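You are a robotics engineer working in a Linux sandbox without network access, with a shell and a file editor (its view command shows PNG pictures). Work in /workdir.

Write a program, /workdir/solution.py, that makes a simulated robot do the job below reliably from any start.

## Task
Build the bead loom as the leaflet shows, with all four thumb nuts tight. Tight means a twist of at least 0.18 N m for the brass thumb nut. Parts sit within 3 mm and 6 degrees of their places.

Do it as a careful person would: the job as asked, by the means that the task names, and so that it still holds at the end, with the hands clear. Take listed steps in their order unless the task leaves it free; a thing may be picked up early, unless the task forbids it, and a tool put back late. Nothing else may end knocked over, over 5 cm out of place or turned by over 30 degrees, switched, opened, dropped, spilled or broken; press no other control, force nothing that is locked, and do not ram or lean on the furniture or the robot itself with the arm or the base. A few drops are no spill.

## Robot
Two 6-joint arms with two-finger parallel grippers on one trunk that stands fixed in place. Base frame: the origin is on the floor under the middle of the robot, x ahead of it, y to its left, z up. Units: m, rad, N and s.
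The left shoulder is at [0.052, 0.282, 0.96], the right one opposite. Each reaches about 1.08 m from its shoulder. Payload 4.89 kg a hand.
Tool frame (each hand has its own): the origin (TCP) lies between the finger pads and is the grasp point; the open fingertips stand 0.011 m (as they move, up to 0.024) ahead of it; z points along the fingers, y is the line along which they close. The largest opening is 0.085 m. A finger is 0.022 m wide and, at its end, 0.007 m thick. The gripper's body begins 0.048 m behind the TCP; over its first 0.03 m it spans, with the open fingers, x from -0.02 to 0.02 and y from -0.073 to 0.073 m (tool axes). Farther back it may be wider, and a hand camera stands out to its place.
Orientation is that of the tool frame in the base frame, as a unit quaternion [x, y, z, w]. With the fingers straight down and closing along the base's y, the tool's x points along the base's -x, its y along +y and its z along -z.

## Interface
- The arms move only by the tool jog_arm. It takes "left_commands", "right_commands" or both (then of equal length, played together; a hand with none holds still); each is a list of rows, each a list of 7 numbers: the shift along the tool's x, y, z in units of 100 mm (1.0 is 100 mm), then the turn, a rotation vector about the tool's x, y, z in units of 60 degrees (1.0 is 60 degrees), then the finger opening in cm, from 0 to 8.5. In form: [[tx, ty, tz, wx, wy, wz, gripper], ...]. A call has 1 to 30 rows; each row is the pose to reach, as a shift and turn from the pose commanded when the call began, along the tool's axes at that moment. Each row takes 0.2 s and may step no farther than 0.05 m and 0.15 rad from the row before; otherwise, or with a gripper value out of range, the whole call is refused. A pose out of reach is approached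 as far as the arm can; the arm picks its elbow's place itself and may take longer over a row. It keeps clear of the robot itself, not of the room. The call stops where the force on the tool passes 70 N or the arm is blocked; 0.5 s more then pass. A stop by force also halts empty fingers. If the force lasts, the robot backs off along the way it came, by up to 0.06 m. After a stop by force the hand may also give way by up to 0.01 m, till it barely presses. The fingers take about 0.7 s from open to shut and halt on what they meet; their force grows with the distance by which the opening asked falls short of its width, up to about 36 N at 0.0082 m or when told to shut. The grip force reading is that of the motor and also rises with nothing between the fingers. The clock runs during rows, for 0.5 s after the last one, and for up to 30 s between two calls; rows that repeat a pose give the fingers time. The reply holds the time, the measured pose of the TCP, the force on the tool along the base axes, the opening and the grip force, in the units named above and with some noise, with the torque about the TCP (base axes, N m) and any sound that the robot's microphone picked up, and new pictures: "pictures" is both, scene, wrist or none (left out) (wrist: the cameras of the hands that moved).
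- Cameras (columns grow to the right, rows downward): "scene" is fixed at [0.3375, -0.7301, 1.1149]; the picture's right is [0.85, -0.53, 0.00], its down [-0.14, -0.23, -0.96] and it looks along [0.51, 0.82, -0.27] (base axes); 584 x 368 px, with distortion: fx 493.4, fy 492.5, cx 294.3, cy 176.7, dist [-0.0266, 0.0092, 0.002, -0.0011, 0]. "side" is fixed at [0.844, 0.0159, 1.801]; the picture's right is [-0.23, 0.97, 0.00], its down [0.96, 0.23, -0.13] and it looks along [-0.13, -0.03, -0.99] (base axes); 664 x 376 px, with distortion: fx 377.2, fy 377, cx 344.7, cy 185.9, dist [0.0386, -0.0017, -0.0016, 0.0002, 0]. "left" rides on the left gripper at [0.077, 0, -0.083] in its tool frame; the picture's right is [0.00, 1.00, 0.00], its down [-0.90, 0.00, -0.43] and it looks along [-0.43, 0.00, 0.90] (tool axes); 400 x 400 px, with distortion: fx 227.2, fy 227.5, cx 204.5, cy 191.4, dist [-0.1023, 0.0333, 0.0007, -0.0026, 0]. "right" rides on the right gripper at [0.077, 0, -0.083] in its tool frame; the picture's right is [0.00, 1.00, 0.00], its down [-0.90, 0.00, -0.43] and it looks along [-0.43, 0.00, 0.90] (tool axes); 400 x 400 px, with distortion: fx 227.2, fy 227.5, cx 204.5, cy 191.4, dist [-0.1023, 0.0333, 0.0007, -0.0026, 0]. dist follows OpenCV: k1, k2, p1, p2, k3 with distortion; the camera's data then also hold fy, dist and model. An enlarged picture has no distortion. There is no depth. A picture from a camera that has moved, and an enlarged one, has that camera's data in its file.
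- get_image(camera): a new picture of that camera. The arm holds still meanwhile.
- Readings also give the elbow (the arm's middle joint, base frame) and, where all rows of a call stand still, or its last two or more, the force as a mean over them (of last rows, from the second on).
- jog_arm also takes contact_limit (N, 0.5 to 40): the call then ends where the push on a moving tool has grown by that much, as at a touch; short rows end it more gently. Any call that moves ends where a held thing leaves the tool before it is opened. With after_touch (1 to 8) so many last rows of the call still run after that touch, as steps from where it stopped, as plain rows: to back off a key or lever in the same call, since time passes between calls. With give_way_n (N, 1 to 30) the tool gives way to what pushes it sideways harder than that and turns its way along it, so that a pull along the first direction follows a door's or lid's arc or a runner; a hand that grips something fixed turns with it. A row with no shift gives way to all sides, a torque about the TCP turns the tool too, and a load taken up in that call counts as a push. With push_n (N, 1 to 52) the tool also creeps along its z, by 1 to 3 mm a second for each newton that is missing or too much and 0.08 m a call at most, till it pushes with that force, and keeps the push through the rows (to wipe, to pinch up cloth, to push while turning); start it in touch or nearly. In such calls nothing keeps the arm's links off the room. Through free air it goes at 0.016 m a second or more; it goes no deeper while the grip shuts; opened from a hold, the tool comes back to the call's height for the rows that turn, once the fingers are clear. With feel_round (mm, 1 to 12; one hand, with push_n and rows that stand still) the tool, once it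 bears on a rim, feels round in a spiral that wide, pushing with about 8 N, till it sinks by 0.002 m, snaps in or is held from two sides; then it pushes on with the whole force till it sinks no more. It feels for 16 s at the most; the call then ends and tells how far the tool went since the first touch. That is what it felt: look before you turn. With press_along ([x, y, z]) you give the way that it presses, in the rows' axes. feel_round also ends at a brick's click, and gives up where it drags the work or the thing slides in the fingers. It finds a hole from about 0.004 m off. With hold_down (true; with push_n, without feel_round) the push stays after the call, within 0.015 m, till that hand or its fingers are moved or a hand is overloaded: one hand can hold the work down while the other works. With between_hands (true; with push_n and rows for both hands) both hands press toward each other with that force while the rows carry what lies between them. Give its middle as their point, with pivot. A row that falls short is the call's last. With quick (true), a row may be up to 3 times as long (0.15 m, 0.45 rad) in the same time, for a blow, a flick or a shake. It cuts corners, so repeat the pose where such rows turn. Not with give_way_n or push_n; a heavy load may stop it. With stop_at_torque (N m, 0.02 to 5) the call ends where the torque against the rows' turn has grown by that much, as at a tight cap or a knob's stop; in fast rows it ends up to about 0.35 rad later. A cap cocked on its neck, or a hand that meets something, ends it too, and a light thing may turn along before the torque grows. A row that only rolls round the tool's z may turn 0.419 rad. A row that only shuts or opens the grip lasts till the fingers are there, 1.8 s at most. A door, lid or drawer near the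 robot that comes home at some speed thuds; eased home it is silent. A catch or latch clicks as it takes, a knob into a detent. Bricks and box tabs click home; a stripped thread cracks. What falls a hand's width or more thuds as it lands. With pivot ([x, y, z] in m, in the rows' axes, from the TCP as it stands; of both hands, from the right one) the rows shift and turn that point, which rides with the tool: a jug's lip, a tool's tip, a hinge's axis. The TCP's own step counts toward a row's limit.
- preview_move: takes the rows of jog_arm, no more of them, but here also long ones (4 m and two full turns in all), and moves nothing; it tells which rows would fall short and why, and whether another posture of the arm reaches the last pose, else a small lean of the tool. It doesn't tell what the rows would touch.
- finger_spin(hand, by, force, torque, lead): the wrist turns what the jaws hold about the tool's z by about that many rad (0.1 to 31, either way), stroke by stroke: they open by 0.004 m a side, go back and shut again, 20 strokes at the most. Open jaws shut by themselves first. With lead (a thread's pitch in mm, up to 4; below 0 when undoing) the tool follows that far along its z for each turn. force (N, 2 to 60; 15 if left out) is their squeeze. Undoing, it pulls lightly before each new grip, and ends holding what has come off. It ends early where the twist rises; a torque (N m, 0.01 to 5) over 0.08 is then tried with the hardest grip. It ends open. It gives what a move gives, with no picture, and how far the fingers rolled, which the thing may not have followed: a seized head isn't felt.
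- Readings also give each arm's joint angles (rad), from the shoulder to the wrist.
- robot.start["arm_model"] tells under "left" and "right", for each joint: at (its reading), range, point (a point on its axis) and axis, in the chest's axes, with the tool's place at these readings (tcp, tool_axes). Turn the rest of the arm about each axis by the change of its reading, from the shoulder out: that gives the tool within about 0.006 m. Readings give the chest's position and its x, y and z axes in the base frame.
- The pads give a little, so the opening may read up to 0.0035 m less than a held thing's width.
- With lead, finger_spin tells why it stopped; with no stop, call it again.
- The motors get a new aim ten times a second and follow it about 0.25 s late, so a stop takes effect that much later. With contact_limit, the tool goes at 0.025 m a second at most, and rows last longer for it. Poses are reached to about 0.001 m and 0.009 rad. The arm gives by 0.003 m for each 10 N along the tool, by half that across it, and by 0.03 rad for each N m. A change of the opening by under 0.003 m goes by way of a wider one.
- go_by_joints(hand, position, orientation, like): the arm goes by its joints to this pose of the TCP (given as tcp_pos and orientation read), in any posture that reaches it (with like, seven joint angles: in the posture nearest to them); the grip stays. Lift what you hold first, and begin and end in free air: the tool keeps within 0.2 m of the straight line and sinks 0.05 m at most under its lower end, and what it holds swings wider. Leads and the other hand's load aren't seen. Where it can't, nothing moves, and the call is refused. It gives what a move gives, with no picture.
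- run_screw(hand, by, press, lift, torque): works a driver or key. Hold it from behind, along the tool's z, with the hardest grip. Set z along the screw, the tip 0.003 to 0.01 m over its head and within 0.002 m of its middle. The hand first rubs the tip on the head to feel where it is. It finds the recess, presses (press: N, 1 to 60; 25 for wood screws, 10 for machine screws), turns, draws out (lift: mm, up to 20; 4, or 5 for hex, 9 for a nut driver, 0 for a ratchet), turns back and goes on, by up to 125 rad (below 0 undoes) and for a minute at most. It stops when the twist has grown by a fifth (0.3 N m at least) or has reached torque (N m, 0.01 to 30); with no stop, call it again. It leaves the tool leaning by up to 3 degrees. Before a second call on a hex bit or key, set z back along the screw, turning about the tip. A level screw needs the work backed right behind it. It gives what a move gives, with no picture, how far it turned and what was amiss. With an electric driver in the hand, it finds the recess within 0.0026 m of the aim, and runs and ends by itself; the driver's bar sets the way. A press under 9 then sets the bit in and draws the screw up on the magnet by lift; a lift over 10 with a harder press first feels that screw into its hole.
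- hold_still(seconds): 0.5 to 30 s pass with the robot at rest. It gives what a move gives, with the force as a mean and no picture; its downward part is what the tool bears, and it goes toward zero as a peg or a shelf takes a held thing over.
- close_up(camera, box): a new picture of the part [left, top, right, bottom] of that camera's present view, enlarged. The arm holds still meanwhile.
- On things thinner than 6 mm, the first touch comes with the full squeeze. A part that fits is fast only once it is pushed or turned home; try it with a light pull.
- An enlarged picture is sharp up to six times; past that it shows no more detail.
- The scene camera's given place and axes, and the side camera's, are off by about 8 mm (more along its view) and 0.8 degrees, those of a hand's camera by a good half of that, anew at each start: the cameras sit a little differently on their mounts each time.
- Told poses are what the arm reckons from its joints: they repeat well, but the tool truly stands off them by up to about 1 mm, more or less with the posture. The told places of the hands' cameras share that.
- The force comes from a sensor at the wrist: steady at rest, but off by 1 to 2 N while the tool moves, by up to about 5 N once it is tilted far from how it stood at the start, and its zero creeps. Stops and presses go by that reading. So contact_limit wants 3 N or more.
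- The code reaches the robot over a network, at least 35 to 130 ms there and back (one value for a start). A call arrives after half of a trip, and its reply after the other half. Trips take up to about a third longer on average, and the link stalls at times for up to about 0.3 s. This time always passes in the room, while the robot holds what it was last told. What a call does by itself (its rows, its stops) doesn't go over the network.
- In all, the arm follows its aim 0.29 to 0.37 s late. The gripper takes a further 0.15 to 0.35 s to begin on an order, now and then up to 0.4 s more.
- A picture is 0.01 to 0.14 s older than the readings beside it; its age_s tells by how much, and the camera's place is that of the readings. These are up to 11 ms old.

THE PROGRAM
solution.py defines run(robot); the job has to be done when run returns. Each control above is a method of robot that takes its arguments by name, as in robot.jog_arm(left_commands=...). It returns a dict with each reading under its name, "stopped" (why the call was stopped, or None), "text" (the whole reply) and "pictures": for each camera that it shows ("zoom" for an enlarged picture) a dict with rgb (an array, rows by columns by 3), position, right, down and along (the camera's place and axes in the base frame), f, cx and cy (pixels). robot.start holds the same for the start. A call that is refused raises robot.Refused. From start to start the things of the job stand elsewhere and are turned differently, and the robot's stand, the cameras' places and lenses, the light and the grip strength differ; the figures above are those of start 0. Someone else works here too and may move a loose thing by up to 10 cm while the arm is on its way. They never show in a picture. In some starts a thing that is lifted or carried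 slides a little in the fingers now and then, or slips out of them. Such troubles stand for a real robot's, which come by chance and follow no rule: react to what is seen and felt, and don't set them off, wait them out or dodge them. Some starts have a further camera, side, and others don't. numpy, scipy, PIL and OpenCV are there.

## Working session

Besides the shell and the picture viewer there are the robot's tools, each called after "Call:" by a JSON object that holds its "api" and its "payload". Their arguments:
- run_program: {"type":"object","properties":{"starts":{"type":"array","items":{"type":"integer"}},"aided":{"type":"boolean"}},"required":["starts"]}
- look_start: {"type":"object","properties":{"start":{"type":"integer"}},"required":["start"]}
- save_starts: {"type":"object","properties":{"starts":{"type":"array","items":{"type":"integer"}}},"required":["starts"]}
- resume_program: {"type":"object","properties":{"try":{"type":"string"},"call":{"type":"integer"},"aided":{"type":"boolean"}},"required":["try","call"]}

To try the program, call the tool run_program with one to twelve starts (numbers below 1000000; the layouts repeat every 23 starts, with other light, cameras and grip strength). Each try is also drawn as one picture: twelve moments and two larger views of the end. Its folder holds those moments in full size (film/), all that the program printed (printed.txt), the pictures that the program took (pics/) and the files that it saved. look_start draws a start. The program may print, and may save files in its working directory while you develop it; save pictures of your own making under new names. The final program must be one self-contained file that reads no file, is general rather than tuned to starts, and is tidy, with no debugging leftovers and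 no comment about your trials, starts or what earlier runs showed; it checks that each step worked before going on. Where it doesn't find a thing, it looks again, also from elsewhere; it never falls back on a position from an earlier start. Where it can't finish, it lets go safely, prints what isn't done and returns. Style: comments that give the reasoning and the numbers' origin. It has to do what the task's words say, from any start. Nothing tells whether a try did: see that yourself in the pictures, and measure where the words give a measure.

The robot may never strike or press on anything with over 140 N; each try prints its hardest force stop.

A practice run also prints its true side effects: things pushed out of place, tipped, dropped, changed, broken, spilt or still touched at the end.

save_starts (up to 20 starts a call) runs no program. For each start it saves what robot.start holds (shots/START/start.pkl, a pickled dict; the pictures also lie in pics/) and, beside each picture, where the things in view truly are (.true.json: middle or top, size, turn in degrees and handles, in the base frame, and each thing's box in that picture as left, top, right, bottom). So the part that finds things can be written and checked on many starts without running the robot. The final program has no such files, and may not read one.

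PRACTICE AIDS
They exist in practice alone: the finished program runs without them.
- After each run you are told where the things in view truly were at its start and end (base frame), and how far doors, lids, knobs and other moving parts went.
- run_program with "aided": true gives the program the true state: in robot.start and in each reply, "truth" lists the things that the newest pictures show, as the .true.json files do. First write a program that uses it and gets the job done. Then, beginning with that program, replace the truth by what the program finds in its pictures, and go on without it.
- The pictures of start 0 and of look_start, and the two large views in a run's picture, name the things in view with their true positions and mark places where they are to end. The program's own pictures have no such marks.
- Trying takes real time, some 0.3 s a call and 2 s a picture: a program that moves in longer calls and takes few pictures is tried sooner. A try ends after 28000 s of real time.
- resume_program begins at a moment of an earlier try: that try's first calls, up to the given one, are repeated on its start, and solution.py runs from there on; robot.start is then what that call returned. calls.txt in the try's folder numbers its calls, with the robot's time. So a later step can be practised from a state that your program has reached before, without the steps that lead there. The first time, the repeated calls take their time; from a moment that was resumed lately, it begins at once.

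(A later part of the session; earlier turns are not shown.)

View /workdir/dev/v.png

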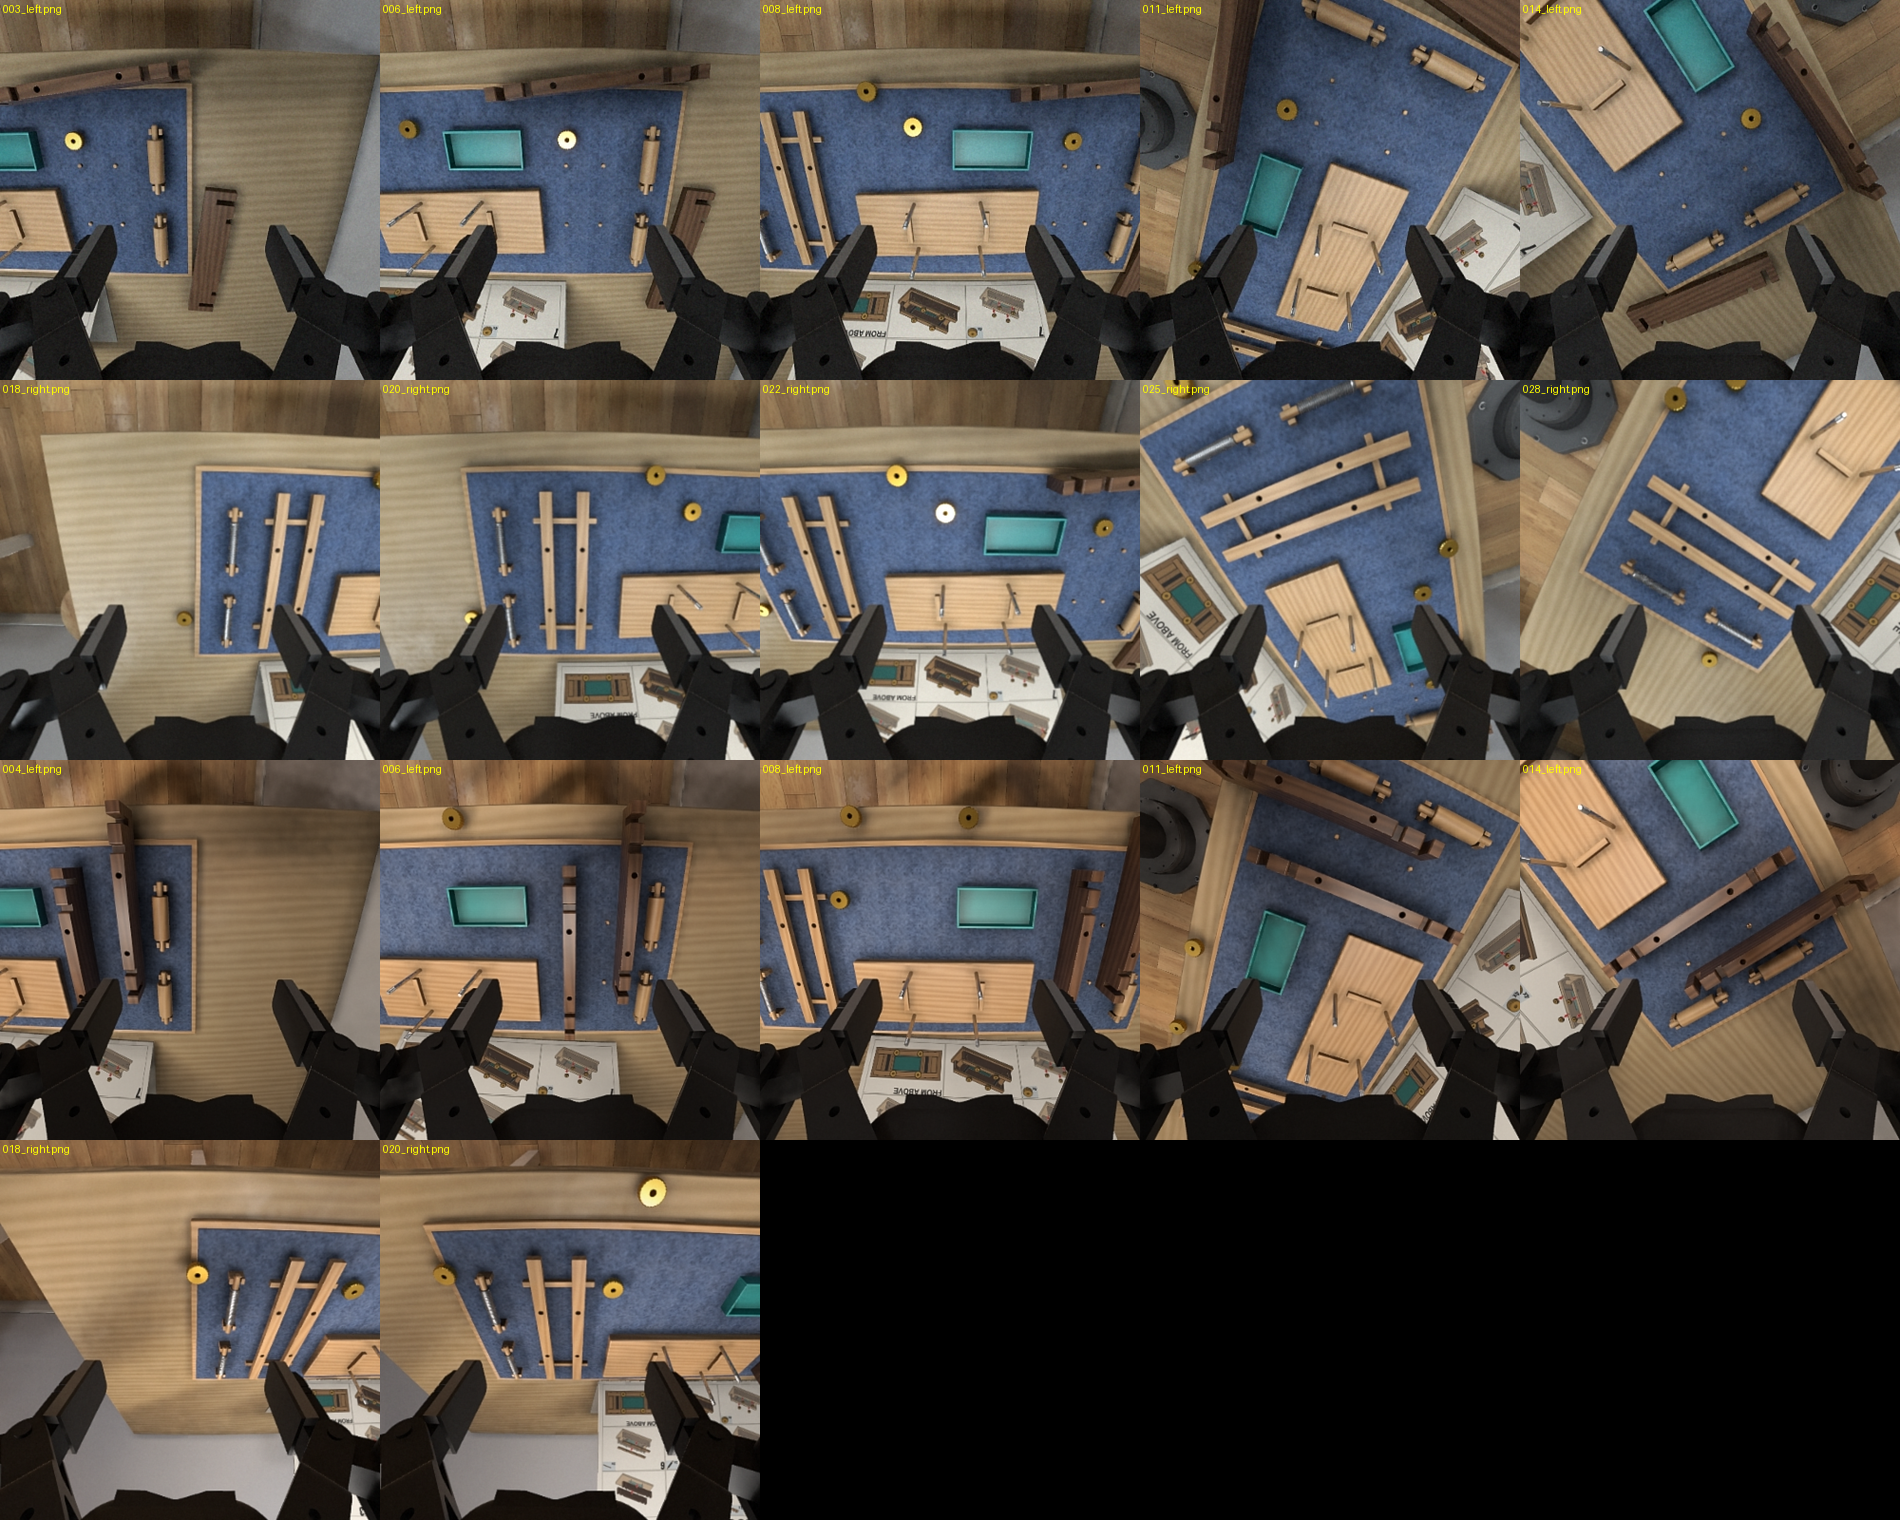

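View /workdir/dev/v.png

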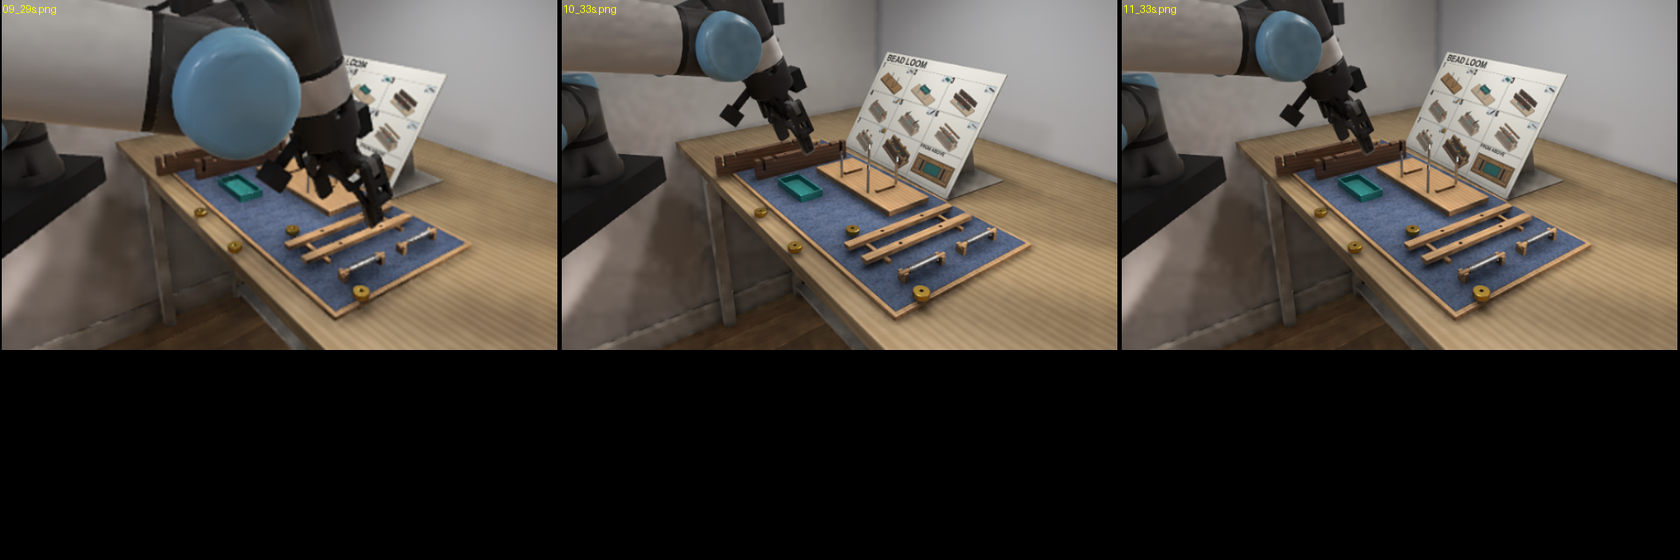

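```bash
cd /workdir && ls -la . src dev runs && cat src/a_geometry.py src/b_parts.py
```

```text
.:
total 64
drwxr-xr-x  9 agent agent  4096 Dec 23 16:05 .
drwxr-xr-x 22 root  root   4096 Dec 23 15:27 ..
drwxr-xr-x  2 agent agent  4096 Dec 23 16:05 __pycache__
drwxr-xr-x  2 agent agent  4096 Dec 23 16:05 dev
drwxr-xr-x  2 agent agent  4096 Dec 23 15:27 pics
drwxr-xr-x 11 agent agent  4096 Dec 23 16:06 runs
drwxr-xr-x 22 agent agent  4096 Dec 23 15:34 shots
-rw-r--r--  1 agent agent 27998 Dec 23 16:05 solution.py
drwxr-xr-x  2 agent agent  4096 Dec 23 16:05 src
drwxr-xr-x  3 agent agent  4096 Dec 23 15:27 start0

dev:
total 11640
drwxr-xr-x 2 agent agent    4096 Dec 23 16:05 .
drwxr-xr-x 9 agent agent    4096 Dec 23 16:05 ..
-rwxr-xr-x 1 agent agent     185 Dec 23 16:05 build.sh
-rw-r--r-- 1 agent agent    1559 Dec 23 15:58 common.py
-rw-r--r-- 1 agent agent     516 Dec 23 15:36 layouts.py
-rw-r--r-- 1 agent agent   26736 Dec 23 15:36 layouts.txt
-rw-r--r-- 1 agent agent     967 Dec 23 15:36 layouts2.py
-rw-r--r-- 1 agent agent    2441 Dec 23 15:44 lib0.py
-rw-r--r-- 1 agent agent    3157 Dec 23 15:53 lib1.py
-rw-r--r-- 1 agent agent     696 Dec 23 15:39 mosaic.py
-rw-r--r-- 1 agent agent 4184476 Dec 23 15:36 scenes.png
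-rw-r--r-- 1 agent agent 4147745 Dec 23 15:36 sides.png
-rw-r--r-- 1 agent agent    1031 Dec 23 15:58 t1.py
-rw-r--r-- 1 agent agent    3360 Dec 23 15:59 t2.py
-rw-r--r-- 1 agent agent    1650 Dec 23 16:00 t3.py
-rw-r--r-- 1 agent agent    5940 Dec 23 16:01 t4.py
-rw-r--r-- 1 agent agent     594 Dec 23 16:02 t5.py
-rw-r--r-- 1 agent agent  442420 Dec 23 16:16 v.png
-rw-r--r-- 1 agent agent 3042923 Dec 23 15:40 v2.png
-rw-r--r-- 1 agent agent    1071 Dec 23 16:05 x_survey.py

runs:
total 44
drwxr-xr-x 11 agent agent 4096 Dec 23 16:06 .
drwxr-xr-x  9 agent agent 4096 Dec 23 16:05 ..
drwxr-xr-x  4 agent agent 4096 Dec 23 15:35 002_start0
drwxr-xr-x  4 agent agent 4096 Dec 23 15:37 003_start0
drwxr-xr-x  4 agent agent 4096 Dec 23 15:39 004_start0
drwxr-xr-x  4 agent agent 4096 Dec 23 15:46 005_start18
drwxr-xr-x  4 agent agent 4096 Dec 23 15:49 006_start18
drwxr-xr-x  4 agent agent 4096 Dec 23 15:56 007_start0
drwxr-xr-x  4 agent agent 4096 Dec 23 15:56 007_start15
drwxr-xr-x  4 agent agent 4096 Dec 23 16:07 008_start13
drwxr-xr-x  4 agent agent 4096 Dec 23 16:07 008_start2

src:
total 40
drwxr-xr-x 2 agent agent 4096 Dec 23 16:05 .
drwxr-xr-x 9 agent agent 4096 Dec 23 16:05 ..
-rw-r--r-- 1 agent agent 6864 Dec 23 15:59 a_geometry.py
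-rw-r--r-- 1 agent agent 5836 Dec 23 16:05 b_parts.py
-rw-r--r-- 1 agent agent 7611 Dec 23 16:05 c_vision.py
-rw-r--r-- 1 agent agent 6616 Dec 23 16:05 f_arm.py
import itertools

import cv2
import numpy as np
from scipy.spatial.transform import Rotation

MM = 1e-3
X, Y, Z = np.eye(3)


# ---------------------------------------------------------------- rigid poses
def turn(vector):
    return Rotation.from_rotvec(vector).as_matrix()


def turn_vector(matrix):
    return Rotation.from_matrix(matrix[:3, :3]).as_rotvec()


def pose(position=(0, 0, 0), axes=np.eye(3)):
    result = np.eye(4)
    result[:3, :3], result[:3, 3] = axes, position
    return result


def shift(x=0.0, y=0.0, z=0.0):
    return pose((x, y, z))


def spin(axis, angle):
    return pose(axes=turn(np.asarray(axis) * angle))


def inverse(frame):
    return pose(-frame[:3, :3].T @ frame[:3, 3], frame[:3, :3].T)


def apply(frame, points):
    return np.asarray(points) @ frame[:3, :3].T + frame[:3, 3]


def unit(vector):
    return vector / np.maximum(np.linalg.norm(vector, axis=-1, keepdims=True), 1e-12)


def angle_between(a, b):
    return float(np.arccos(np.clip(unit(a) @ unit(b), -1, 1)))


def heading(vector):
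    return float(np.arctan2(vector[1], vector[0]))


def turn_between(a, b):
    """The shortest turn that takes direction a to direction b."""
    return turn(unit(np.cross(a, b)) * angle_between(a, b))


def box_distance(points, boxes):
    """Distance of each point from the nearest of some (low, high) boxes; below 0 inside."""
    outside = np.maximum(boxes[:, 0] - points[:, None], points[:, None] - boxes[:, 1])
    distance = np.linalg.norm(np.maximum(outside, 0), axis=2) + np.minimum(outside.max(axis=2), 0)
    return distance.min(axis=1)


def sight_blocked(points, eye, boxes):
    """Whether the line from each point to the eye passes through one of the boxes."""
    way = eye - points
    way = np.where(np.abs(way) < 1e-9, 1e-9, way)[:, None]
    a, b = (boxes[:, 0] - points[:, None]) / way, (boxes[:, 1] - points[:, None]) / way
    enter, leave = np.minimum(a, b).max(axis=2), np.maximum(a, b).min(axis=2)
    return ((np.maximum(enter, 0) < leave) & (enter < 1)).any(axis=1)


# ---------------------------------------------------------------- part models
class Shape:
    """A part as solid boxes (for sight and clearance) and as edges (for fitting to pictures).

    It is described in mm, x along its length and z up, and kept in m.
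    """

    def __init__(self, name, material, spacing, rounding=0.0):
        self.name, self.material, self.spacing, self.rounding = name, material, spacing, rounding * MM
        self.solids, self.cores, self.rows, self.rods = [], [], [], []

    def steps(self, length, least=2):
        count = max(least, int(round(length / self.spacing)))
        return (np.arange(count) + 0.5) / count

    def edge(self, a, b, normal, other_normal):
        a, b = np.array(a, float), np.array(b, float)
        for t in self.steps(np.linalg.norm(b - a)):
            self.rows.append([(a + t * (b - a)) * MM, unit(b - a), normal, other_normal])

    def circle(self, centre, axis, radius, hole=False):
        first = unit(np.cross(axis, Y))
        second = np.cross(axis, first)
        for angle in 2 * np.pi * self.steps(2 * np.pi * radius, least=12):
            out = np.cos(angle) * first + np.sin(angle) * second
            self.rows.append([(centre + radius * out) * MM, np.cross(axis, out), axis, axis if hole else out])

    def solid(self, low, high):
        self.solids.append(np.array([low, high]) * MM)
        self.cores.append((np.array([low, high]) + [[0.8], [-0.8]]) * MM)

    def outline(self, low, high, bottom=True):
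        for along, first, second in ((0, 1, 2), (1, 0, 2), (2, 0, 1)):
            for i, j in itertools.product((0, 1), repeat=2):
                if second == 2 and j == 0 and not bottom:
                    continue
                a, b = np.array(low, float), np.array(high, float)
                a[first] = b[first] = (low, high)[i][first]
                a[second] = b[second] = (low, high)[j][second]
                self.edge(a, b, (2 * i - 1) * np.eye(3)[first], (2 * j - 1) * np.eye(3)[second])

    def block(self, low, high, bottom=True):
        self.solid(low, high)
        self.outline(low, high, bottom)

    def rod(self, centre, axis, radius, length):
        centre, half = np.array(centre, float), axis * length / 2
        across = (1 - np.abs(axis)) * radius
        self.solids.append(np.array([centre - half - across, centre + half + across]) * MM)
        self.cores.append(np.array([centre - 0.97 * half - 0.7 * across, centre + 0.97 * half + 0.7 * across]) * MM)
        for t in self.steps(length):
            self.rods.append([(centre + (2 * t - 1) * half) * MM, axis, radius * MM * np.ones(3)])

    def finish(self):
        self.solids, self.cores = np.array(self.solids), np.array(self.cores)
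        self.rows, self.rods = np.array(self.rows, float), np.array(self.rods, float).reshape(-1, 3, 3)
        self.low, self.high = self.solids[:, 0].min(axis=0), self.solids[:, 1].max(axis=0)
        skin = []
        for low, high in self.solids:
            ticks = [np.linspace(a, b, int(np.ceil((b - a) / (6 * MM))) + 1) for a, b in zip(low, high)]
            grid = np.stack(np.meshgrid(*ticks), axis=-1).reshape(-1, 3)
            skin.append(grid[((grid == low) | (grid == high)).any(axis=1)])
        self.skin = np.concatenate(skin)
        return self

    def edges_from(self, eye):
        """Points, tangents and outward normals of the edges that face an eye, in the part's frame.

        The normal is zero for an edge that is not on the outline.
        """
        points, tangents, first, second = self.rows.transpose(1, 0, 2)
        sight = unit(eye - points)
        a, b = (first * sight).sum(axis=1), (second * sight).sum(axis=1)
        rim = (np.minimum(a, b) < 0.03)[:, None]
        # A rounded edge shows its outline where the line of sight grazes the rounding.
        corner = (first + second) * (np.abs((first * second).sum(axis=1)) < 0.1)[:, None]
        grazed = unit(np.cross(tangents, sight))
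        grazed *= np.sign((grazed * (first + second)).sum(axis=1))[:, None]
        outward = grazed * rim
        points = points + self.rounding * (np.where(rim, grazed, unit(corner)) * corner.any(axis=1)[:, None] - corner)
        found = [np.stack([points, tangents, outward])[:, np.maximum(a, b) > 0.08]]
        if len(self.rods):
            centres, axes, radii = self.rods.transpose(1, 0, 2)
            sight = eye - centres
            sight -= axes * (sight * axes).sum(axis=1, keepdims=True)
            sine = np.minimum(radii / np.linalg.norm(sight, axis=1, keepdims=True), 1)
            for sign in (1, -1):
                out = unit(sight) * sine + sign * np.cross(axes, unit(sight)) * np.sqrt(1 - sine ** 2)
                found.append(np.stack([centres + radii * out, axes, out])[:, sine[:, 0] < 0.5])
        return np.concatenate(found, axis=1)


# All sizes are in mm, measured in enlarged pictures of the kit and in the leaflet's plan view.
STUDS = [(x, y) for y in (-40, 40) for x in (-50, 50)]
PLATE, STUD_TOP, SIDE_HEIGHT, RAIL_HEIGHT, NUT_HEIGHT = 15.8, 83.2, 50, 9, 14
ROLLER_NOTCH, COIL_NOTCH = (112, 31), (80, 10)  # distance from the middle, depth
PIN_RADIUS = 4


def make_board():
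    shape = Shape("board", "felt", 12)
    shape.solid((-165, -360, -10), (165, 360, 0))
    for sign in (-1, 1):  # the felt's border within the wooden frame
        shape.edge((157 * sign, -351.7, -1), (157 * sign, 351.7, -1), Z, Z)
        shape.edge((-157, 351.7 * sign, -1), (157, 351.7 * sign, -1), Z, Z)
    return shape.finish()


def make_base():
    shape = Shape("base", "wood", 6)
    shape.block((-139.2, -56.4, 3), (139.2, 56.4, PLATE))  # to the middle of its rounded edges
    for sign in (-1, 1):
        shape.block((60 * sign - 3.4, -25.6, PLATE), (60 * sign + 3.4, 25.6, PLATE + 7), bottom=False)
    for x, y in STUDS:
        shape.rod((x, y, (PLATE + STUD_TOP - 1.5) / 2), Z, 2.9, STUD_TOP - 1.5 - PLATE)
        shape.circle(np.array([x, y, STUD_TOP]), Z, 1.8, hole=True)
    return shape.finish()


def make_dish():
    shape = Shape("dish", "teal", 5)
    shape.outline((-55, -28, -9), (55, 28, 9))
    shape.solid((-55, -28, -9), (55, 28, -6))
    for sign in (-1, 1):
        shape.solid((-55, 26.75 * sign - 1.25, -9), (55, 26.75 * sign + 1.25, 9))
        shape.solid((53.75 * sign - 1.25, -28, -9), (53.75 * sign + 1.25, 28, 9))
        shape.edge((-52.5, 25.5 * sign, 9), (52.5, 25.5 * sign, 9), Z, Z)
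        shape.edge((52.5 * sign, -25.5, 9), (52.5 * sign, 25.5, 9), Z, Z)
    return shape.finish()


def make_side():
    shape = Shape("side", "dark", 5)
    top = SIDE_HEIGHT / 2
    half = [(0, top)]
    for middle, depth in (COIL_NOTCH, ROLLER_NOTCH):
        half += [(middle - 6.2, top), (middle - 5, top - 1.2), (middle - 5, top - depth),
                 (middle + 5, top - depth), (middle + 5, top - 1.2), (middle + 6.2, top)]
    half += [(130, top), (130, -top)]
    profile = np.array([(-x, z) for x, z in half[:0:-1]] + half[1:], float)
    corners = np.insert(profile, 1, 0, axis=1)
    ways = unit(np.roll(corners, -1, axis=0) - corners)
    normals = np.cross(ways, Y)
    for i, corner in enumerate(corners):
        following = corners[(i + 1) % len(corners)]
        if np.linalg.norm(following - corner) > 4:
            for sign in (-1, 1):
                shape.edge(corner + 8 * sign * Y, following + 8 * sign * Y, normals[i], sign * Y)
        if ways[i] @ normals[i - 1] < 0:
            shape.edge(corner - 8 * Y, corner + 8 * Y, normals[i - 1], normals[i])
    for sign in (-1, 1):
        for a, b, depth in ((0, 75, 0), (75, 85, COIL_NOTCH[1]), (85, 107, 0), (107, 117, ROLLER_NOTCH[1]),
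                            (117, 130, 0)):
            shape.solid((min(a * sign, b * sign), -8, -top), (max(a * sign, b * sign), 8, top - depth))
        for face in (-1, 1):
            shape.circle(np.array([50 * sign, 0, face * top]), face * Z, 3.5, hole=True)
    return shape.finish()


def make_rail():
    shape = Shape("rail", "wood", 5)
    shape.block((-130, -8, -RAIL_HEIGHT / 2), (130, 8, RAIL_HEIGHT / 2))
    for sign, face in itertools.product((-1, 1), repeat=2):
        shape.circle(np.array([50 * sign, 0, face * RAIL_HEIGHT / 2]), face * Z, 3.5, hole=True)
    return shape.finish()


def make_bar(name, material, radius):
    shape = Shape(name, material, 3)
    shape.rod((0, 0, 0), X, radius, 60)
    for sign in (-1, 1):
        shape.rod((40 * sign, 0, 0), X, PIN_RADIUS, 20)
        shape.circle(30.0 * sign * X, sign * X, radius)
        shape.circle(50.0 * sign * X, sign * X, PIN_RADIUS)
    return shape.finish()


def make_nut():
    shape = Shape("nut", "brass", 3)
    shape.rod((0, 0, 0), Z, 12.8, NUT_HEIGHT)
    for face in (-1, 1):
        shape.circle(face * NUT_HEIGHT / 2 * Z, face * Z, 12.6)
        shape.circle(face * NUT_HEIGHT / 2 * Z, face * Z, 3.4, hole=True)
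    return shape.finish()


BOARD, BASE, DISH, SIDE, RAIL, NUT = make_board(), make_base(), make_dish(), make_side(), make_rail(), make_nut()
ROLLER, COIL = make_bar("roller", "wood", 11), make_bar("coil bar", "steel", 6.5)


def fingertip(opening):
    """How far the fingertips stand ahead of the TCP: they swing on 57 mm links, 11 to 24 mm."""
    return 11 * MM + 53 * MM * (np.sqrt(1 - (opening / (114.3 * MM) - 0.087) ** 2) - 0.755)


def make_pads(opening):
    """The light grey flanks of the two finger pads, which the hand camera always has before it."""
    shape = Shape("pads", "grey", 3)
    gap, tip = opening / 2 / MM, fingertip(opening) / MM
    for sign in (-1, 1):
        inner, outer = sign * (gap + 1.4), sign * (gap + 6.6)
        for y in (inner, outer):
            shape.edge((11, y, tip - 35), (11, y, tip - 6), X, X)
        for z in (tip - 37.5, tip - 2.3):
            shape.edge((11, inner + sign, z), (11, outer - sign, z), X, X)
        shape.solid((-11, min(inner, outer), tip - 37.5), (10, max(inner, outer), tip - 2.3))
    return shape.finish()


def gripper_boxes(opening):
    """The gripper in its tool frame, as boxes that enclose it."""
    gap, tip = opening / 2 / MM, fingertip(opening) / MM
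    boxes = [((-38, -45, -150), (38, 45, -70)), ((-20, -73, -110), (20, 73, -56))]
    for x, inner, outer, back, front in ((11, gap, gap + 7, tip - 38, tip),  # pad
                                         (9, gap, gap + 14, tip - 38, tip - 10),  # its backing
                                         (14, gap + 2, gap + 22, tip - 70, tip - 36),  # finger
                                         (20, gap + 8, min(gap + 45, 73), -70, tip - 54)):  # knuckle
        boxes += [((-x, inner, back), (x, outer, front)), ((-x, -outer, back), (x, -inner, front))]
    return np.array(boxes) * MM
```

```bash
cd /workdir && cat src/c_vision.py src/f_arm.py
```

```text
# ---------------------------------------------------------------- pictures
class Thing:
    def __init__(self, shape, frame):
        self.shape, self.frame = shape, frame
        self.support = 0.0

    @property
    def position(self):
        return self.frame[:3, 3]


class View:
    """One picture with its camera. `mount` holds the correction of the told camera pose."""

    def __init__(self, picture, mount=None, tool=None, opening=0.0):
        self.rgb = np.ascontiguousarray(picture["rgb"])
        self.image = self.rgb.astype(np.float32)
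        axes = np.column_stack([picture[k] for k in ("right", "down", "along")])
        self.told = pose(picture["position"], Rotation.from_matrix(axes).as_matrix())
        self.focal = np.array([picture["f"], picture.get("fy", picture["f"])], float)
        self.centre = np.array([picture["cx"], picture["cy"]], float)
        self.dist = np.array(picture.get("dist", np.zeros(5)), float)
        self.size = np.array(self.rgb.shape[1::-1])
        self.mount = mount or Thing(None, np.eye(4))
        self.tool, self.gripper = tool, gripper_boxes(opening)

    @property
    def frame(self):
        return self.told @ self.mount.frame

    def project(self, points):
        local = apply(inverse(self.frame), points)
        depth = np.maximum(local[..., 2], 1e-3)
        x, y = np.clip(local[..., 0] / depth, -3, 3), np.clip(local[..., 1] / depth, -3, 3)
        k1, k2, p1, p2, k3 = self.dist
        r2 = x * x + y * y
        radial = 1 + r2 * (k1 + r2 * (k2 + r2 * k3))
        bent = np.stack([x * radial + 2 * p1 * x * y + p2 * (r2 + 2 * x * x),
                         y * radial + p1 * (r2 + 2 * y * y) + 2 * p2 * x * y], axis=-1)
        return bent * self.focal + self.centre

    def on_plane(self, pixels, height):
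        matrix = np.array([[self.focal[0], 0, self.centre[0]], [0, self.focal[1], self.centre[1]], [0, 0, 1]])
        flat = cv2.undistortPoints(np.array(pixels, float).reshape(-1, 1, 2), matrix, self.dist)[:, 0]
        rays = np.column_stack([flat, np.ones(len(flat))]) @ self.frame[:3, :3].T
        eye = self.frame[:3, 3]
        return eye + rays * ((height - eye[2]) / np.minimum(rays[:, 2:], -1e-3))

    def sample(self, image, pixels):
        return cv2.remap(image, pixels.astype(np.float32), None, cv2.INTER_LINEAR, borderMode=cv2.BORDER_REPLICATE)

    def shows(self, points, things=()):
        """Whether points lie in the picture, hidden neither by the gripper nor by the things."""
        pixels, eye = self.project(points), self.frame[:3, 3]
        seen = ((pixels > 3) & (pixels < self.size - 4)).all(axis=1)
        blockers = [(thing.frame, thing.shape.cores) for thing in things]
        if self.tool is not None:
            blockers.append((self.tool, self.gripper))
        for frame, boxes in blockers:
            back = inverse(frame)
            seen[seen] = ~sight_blocked(apply(back, points[seen]), apply(back, eye), boxes)
        return seen


def find_edges(view, thing, others, reach):
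    """Search across each visible model edge, `reach` pixels to both sides, for an edge in the picture.

    Returns the model points, the edge normals in the picture, the pixels found and their strength.
    """
    points, tangents, _ = thing.shape.edges_from(apply(inverse(thing.frame), view.frame[:3, 3]))
    world = apply(thing.frame, points)
    seen = view.shows(world, [thing, *others])
    if seen.sum() < 3:
        return None
    points, world = points[seen], world[seen]
    pixels = view.project(world)
    along = unit(view.project(world + MM * tangents[seen] @ thing.frame[:3, :3].T) - pixels)
    across = along[:, ::-1] * [-1, 1]
    offsets = np.arange(-np.ceil(reach) - 1.5, np.ceil(reach) + 1.6, 0.5)
    line = pixels[:, None] + offsets[:, None] * across[:, None]
    profile = np.mean([view.sample(view.image, line + t * along[:, None]) for t in (-1.2, 0, 1.2)], axis=0)
    light = (profile / 255) ** 1.8  # the lens blurs light, not the gamma-coded grey values
    step = light[:, 3:] - light[:, :-3]
    offsets = (offsets[3:] + offsets[:-3]) / 2
    # Shadows and wood grain change the brightness alone, so a change of hue counts for more.
    ratio = np.log(profile[:, 3:] + 12) - np.log(profile[:, :-3] + 12)
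    shade = ratio.mean(axis=2, keepdims=True)
    strength = np.sqrt(shade[..., 0] ** 2 + 4 * ((ratio - shade) ** 2).sum(axis=2))
    size = np.linalg.norm(step, axis=2)
    peak = (size[:, 1:-1] >= size[:, :-2]) & (size[:, 1:-1] > size[:, 2:])
    score = peak * np.sqrt(strength[:, 1:-1]) * np.exp(-0.5 * (offsets[1:-1] / (0.8 * reach)) ** 2)
    rows, best = np.arange(len(points)), score.argmax(axis=1) + 1
    left, middle, right = (size[rows, best + k] for k in (-1, 0, 1))
    offset = offsets[best] + 0.25 * np.clip((left - right) / np.minimum(left - 2 * middle + right, -1e-9), -1, 1)
    return points, across, pixels + offset[:, None] * across, strength[rows, best] * (score.max(axis=1) > 0)


def fit(things, views, freedom, reaches, others=(), calibrate=False):
    """Move things until their model edges lie on the pictures' edges (robust Gauss-Newton).

    `freedom` is the spread allowed about each starting pose: three shifts and three turns, along
    the base axes or as a 6 x 6 matrix whose columns are the free motions. With `calibrate` the
    correction of the views' camera is fitted too.
    """
    freedom = np.diag(freedom) if np.ndim(freedom) == 1 else freedom
    mount = views[0].mount
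    count = len(things) + 1
    basis = np.kron(np.eye(count), freedom)
    basis[-6:, -6:] = np.diag([5 * MM] * 3 + [0.01] * 3) * calibrate
    moved = np.zeros(6 * count)
    for reach in reaches:
        matches = [(i, view, find_edges(view, thing, [t for t in (*things, *others) if t is not thing], reach))
                   for i, thing in enumerate(things) for view in views]
        matches = [match for match in matches if match[2] is not None]
        for _ in range(3):
            normal, gradient = np.eye(6 * count), -moved.copy()
            tally = np.zeros((len(things), 2))
            for i, view, (points, across, found, strength) in matches:
                world = apply(things[i].frame, points)
                probes = view.project(world + 1e-4 * np.array([0 * X, X, Y, Z])[:, None])
                miss = ((found - probes[0]) * across).sum(axis=1)
                slope = ((probes[1:] - probes[0]) * across).sum(axis=2).T / 1e-4
                jacobian = np.zeros((len(points), 6 * count))
                jacobian[:, 6 * i:6 * i + 6] = np.hstack([slope, np.cross(world - things[i].position, slope)])
                local = slope @ view.frame[:3, :3]
                jacobian[:, -6:] = -np.hstack([local, np.cross(apply(inverse(view.frame), world), local)])
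                jacobian = jacobian @ basis
                clear = np.clip((strength - 0.04) / 0.3, 0, 1)
                weight = clear / (1 + (miss / (0.3 * reach)) ** 2) ** 2 / (0.5 * reach) ** 2
                normal += jacobian.T @ (jacobian * weight[:, None])
                gradient += jacobian.T @ (miss * weight)
                tally[i] += ((strength > 0.1) & (np.abs(miss) < 1)).sum(), len(miss)
            step = np.linalg.solve(normal, gradient)
            moved += step
            step = (basis @ step).reshape(-1, 6)
            for thing, (hits, total), change in zip(things, tally, step):
                thing.frame = pose(thing.position + change[:3], turn(change[3:]) @ thing.frame[:3, :3])
                thing.support = hits / max(total, 20)
            mount.frame = mount.frame @ pose(step[-1, :3], turn(step[-1, 3:]))


# ---------------------------------------------------------------- arms
DOWN = pose(axes=np.diag([-1.0, 1.0, -1.0]))  # fingers down, the hand camera toward the robot
OPEN = 85 * MM
ROLL_LIMIT = 2.95  # the last joint ends at 3.05 rad


class Trouble(Exception):
    """A step did not go as planned; the job looks again and makes a new attempt."""


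def lean_and_yaw(tool):
    """Split a tool pose into a yaw about the vertical and, after it, a lean of the fingers."""
    lean = turn_between(-Z, tool[:3, 2])
    return turn_vector(lean), heading(-lean.T @ tool[:3, 0])


class Arm:
    def __init__(self, robot, readings, name):
        self.robot, self.readings, self.name = robot, readings, name
        model = robot.start["arm_model"][name]
        points, axes = np.array(model["point"]), np.array(model["axis"])
        hinge, wrist = axes[1], axes[5] * ((points[6] - points[5]) @ axes[5])
        self.shoulder = np.array(robot.start["chest position"]) + points[0]
        self.span = sum(np.linalg.norm(np.cross(points[b] - points[a], hinge)) for a, b in ((1, 3), (3, 4)))
        self.offset = (points[5] - points[0]) @ hinge
        self.wrist_link = np.linalg.norm(wrist)
        self.tool_length = np.linalg.norm(model["tcp"] - points[5] - wrist)
        self.aim = self.tool
        self.opening = self.width
        self.camera = inverse(self.tool) @ View(robot.start["pictures"][name]).told
        self.mount = Thing(None, np.eye(4))
        self.calibrated = False

    @property
    def tool(self):
        return pose(self.read("tcp_pos"), Rotation.from_quat(self.read("orientation")).as_matrix())

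    @property
    def width(self):
        return float(self.read("grip_width"))

    def read(self, key):
        return np.array(self.readings[f"{self.name}_{key}"])

    def note(self, reply):
        self.readings.update(reply)
        return reply

    def posture(self, tool):
        """Spare reach, roll of the last joint and nearness to the wrist's singularity at a tool pose."""
        fingers = tool[:3, 2]
        wrist = tool[:3, 3] - self.tool_length * fingers - self.shoulder
        bearing = heading(wrist) - np.arcsin(np.clip(self.offset / np.hypot(*wrist[:2]), -1, 1))
        hinge = np.array([-np.sin(bearing), np.cos(bearing), 0])
        link = unit(np.cross(fingers, hinge))
        stretch = np.linalg.norm(np.cross(wrist - self.wrist_link * link, hinge))
        roll = np.arctan2(np.cross(link, tool[:3, 0]) @ fingers, -link @ tool[:3, 0])
        return min(self.span - stretch, stretch - 0.25), roll, abs(fingers @ hinge)

    def spare(self, *tools):
        """The least spare reach over some tool poses; below 0 where a joint does not allow one."""
        postures = [self.posture(tool) for tool in tools]
        return min(reach if abs(roll) < ROLL_LIMIT and sideways < 0.9 else -1 for reach, roll, sideways in postures)

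    def route(self, start, goal, step):
        """Poses along a straight line, gently started and ended, rolling the way that the joint allows."""
        (lean, yaw), (end_lean, end_yaw) = lean_and_yaw(start), lean_and_yaw(goal)
        way = goal[:3, 3] - start[:3, 3]
        nearest = (end_yaw - yaw + np.pi) % (2 * np.pi) - np.pi
        options = []
        for sweep in (nearest, nearest - np.copysign(2 * np.pi, nearest)):
            rows = max(np.linalg.norm(way) / step, (abs(sweep) + np.linalg.norm(end_lean - lean)) / 0.14)
            count = int(np.ceil(1.25 * rows + 1e-6))
            t = np.arange(1, count + 1) / count
            poses = [pose(start[:3, 3] + s * way, turn(lean + s * (end_lean - lean)) @ turn((yaw + s * sweep) * Z))
                     @ DOWN for s in t - 0.25 * np.sin(2 * np.pi * t) / (2 * np.pi)]
            rolls = np.unwrap([self.posture(p)[1] for p in (start, *poses)])
            options.append((max(np.abs(rolls).max(), ROLL_LIMIT + 0.08), poses))
        return min(options, key=lambda option: option[0])[1]

    def play(self, poses, **options):
        """Send tool poses as rows. Returns why the arm stopped early, or None."""
        while poses:
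            rows, back = [], inverse(self.aim)
            for target in poses[:30]:
                step = back @ target
                if rows and np.linalg.norm(turn_vector(step)) > 2.8:
                    break
                rows.append([*map(float, step[:3, 3] / 0.1), *map(float, turn_vector(step) / (np.pi / 3)),
                             float(np.clip(self.opening, 0, OPEN) * 100)])
            reply = self.note(self.robot.jog_arm(**{f"{self.name}_commands": rows}, **options))
            self.aim, poses = poses[len(rows) - 1], poses[len(rows):]
            if reply["stopped"] or "push_n" in options:
                self.aim = self.tool
                return reply["stopped"]
        return None

    def move(self, *goals, opening=None, step=0.045):
        """Go through poses in free air and come to rest."""
        if opening is not None:
            self.opening = opening
        poses = [self.aim]
        for goal in goals:
            poses += self.route(poses[-1], goal, step)
        stopped = self.play(poses[1:] + poses[-1:])
        error = inverse(self.aim) @ self.tool
        if stopped or np.linalg.norm(error[:3, 3]) > 6 * MM:
            self.aim = self.tool
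            raise Trouble(f"the {self.name} arm did not arrive ({stopped or 'out of reach'})")
        # Rows count from the commanded pose, which is never told; let the readings pull its estimate along.
        self.aim = self.aim @ pose(0.25 * error[:3, 3], turn(0.25 * turn_vector(error)))

    def look(self, box=None):
        if box is None:
            picture = self.note(self.robot.get_image(camera=self.name))["pictures"][self.name]
        else:
            picture = self.note(self.robot.close_up(camera=self.name, box=box))["pictures"]["zoom"]
        return View(picture, self.mount, self.tool, self.width)

    def viewpoint(self, target, distance, yaw, slant):
        """The tool pose in reach that comes nearest to seeing a point from this distance, yaw and slant."""
        options = itertools.product((0, 0.15, 0.3, 0.45, 0.6), (0, 0.3, -0.3, 0.6, -0.6, 0.9, -0.9), (1, 0.85, 1.2))
        for more, aside, scale in sorted(options, key=lambda o: o[0] + 0.4 * abs(o[1]) + abs(o[2] - 1)):
            sight = spin(Z, yaw + aside) @ spin(Y, -slant - more) @ pose(axes=np.column_stack([Y, X, -Z]))
            tool = pose(target) @ sight @ shift(z=-distance * scale) @ inverse(self.camera)
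            if self.spare(tool) > 0.012 and tool[2, 3] > target[2] + 0.135:
                return tool
        return None
```

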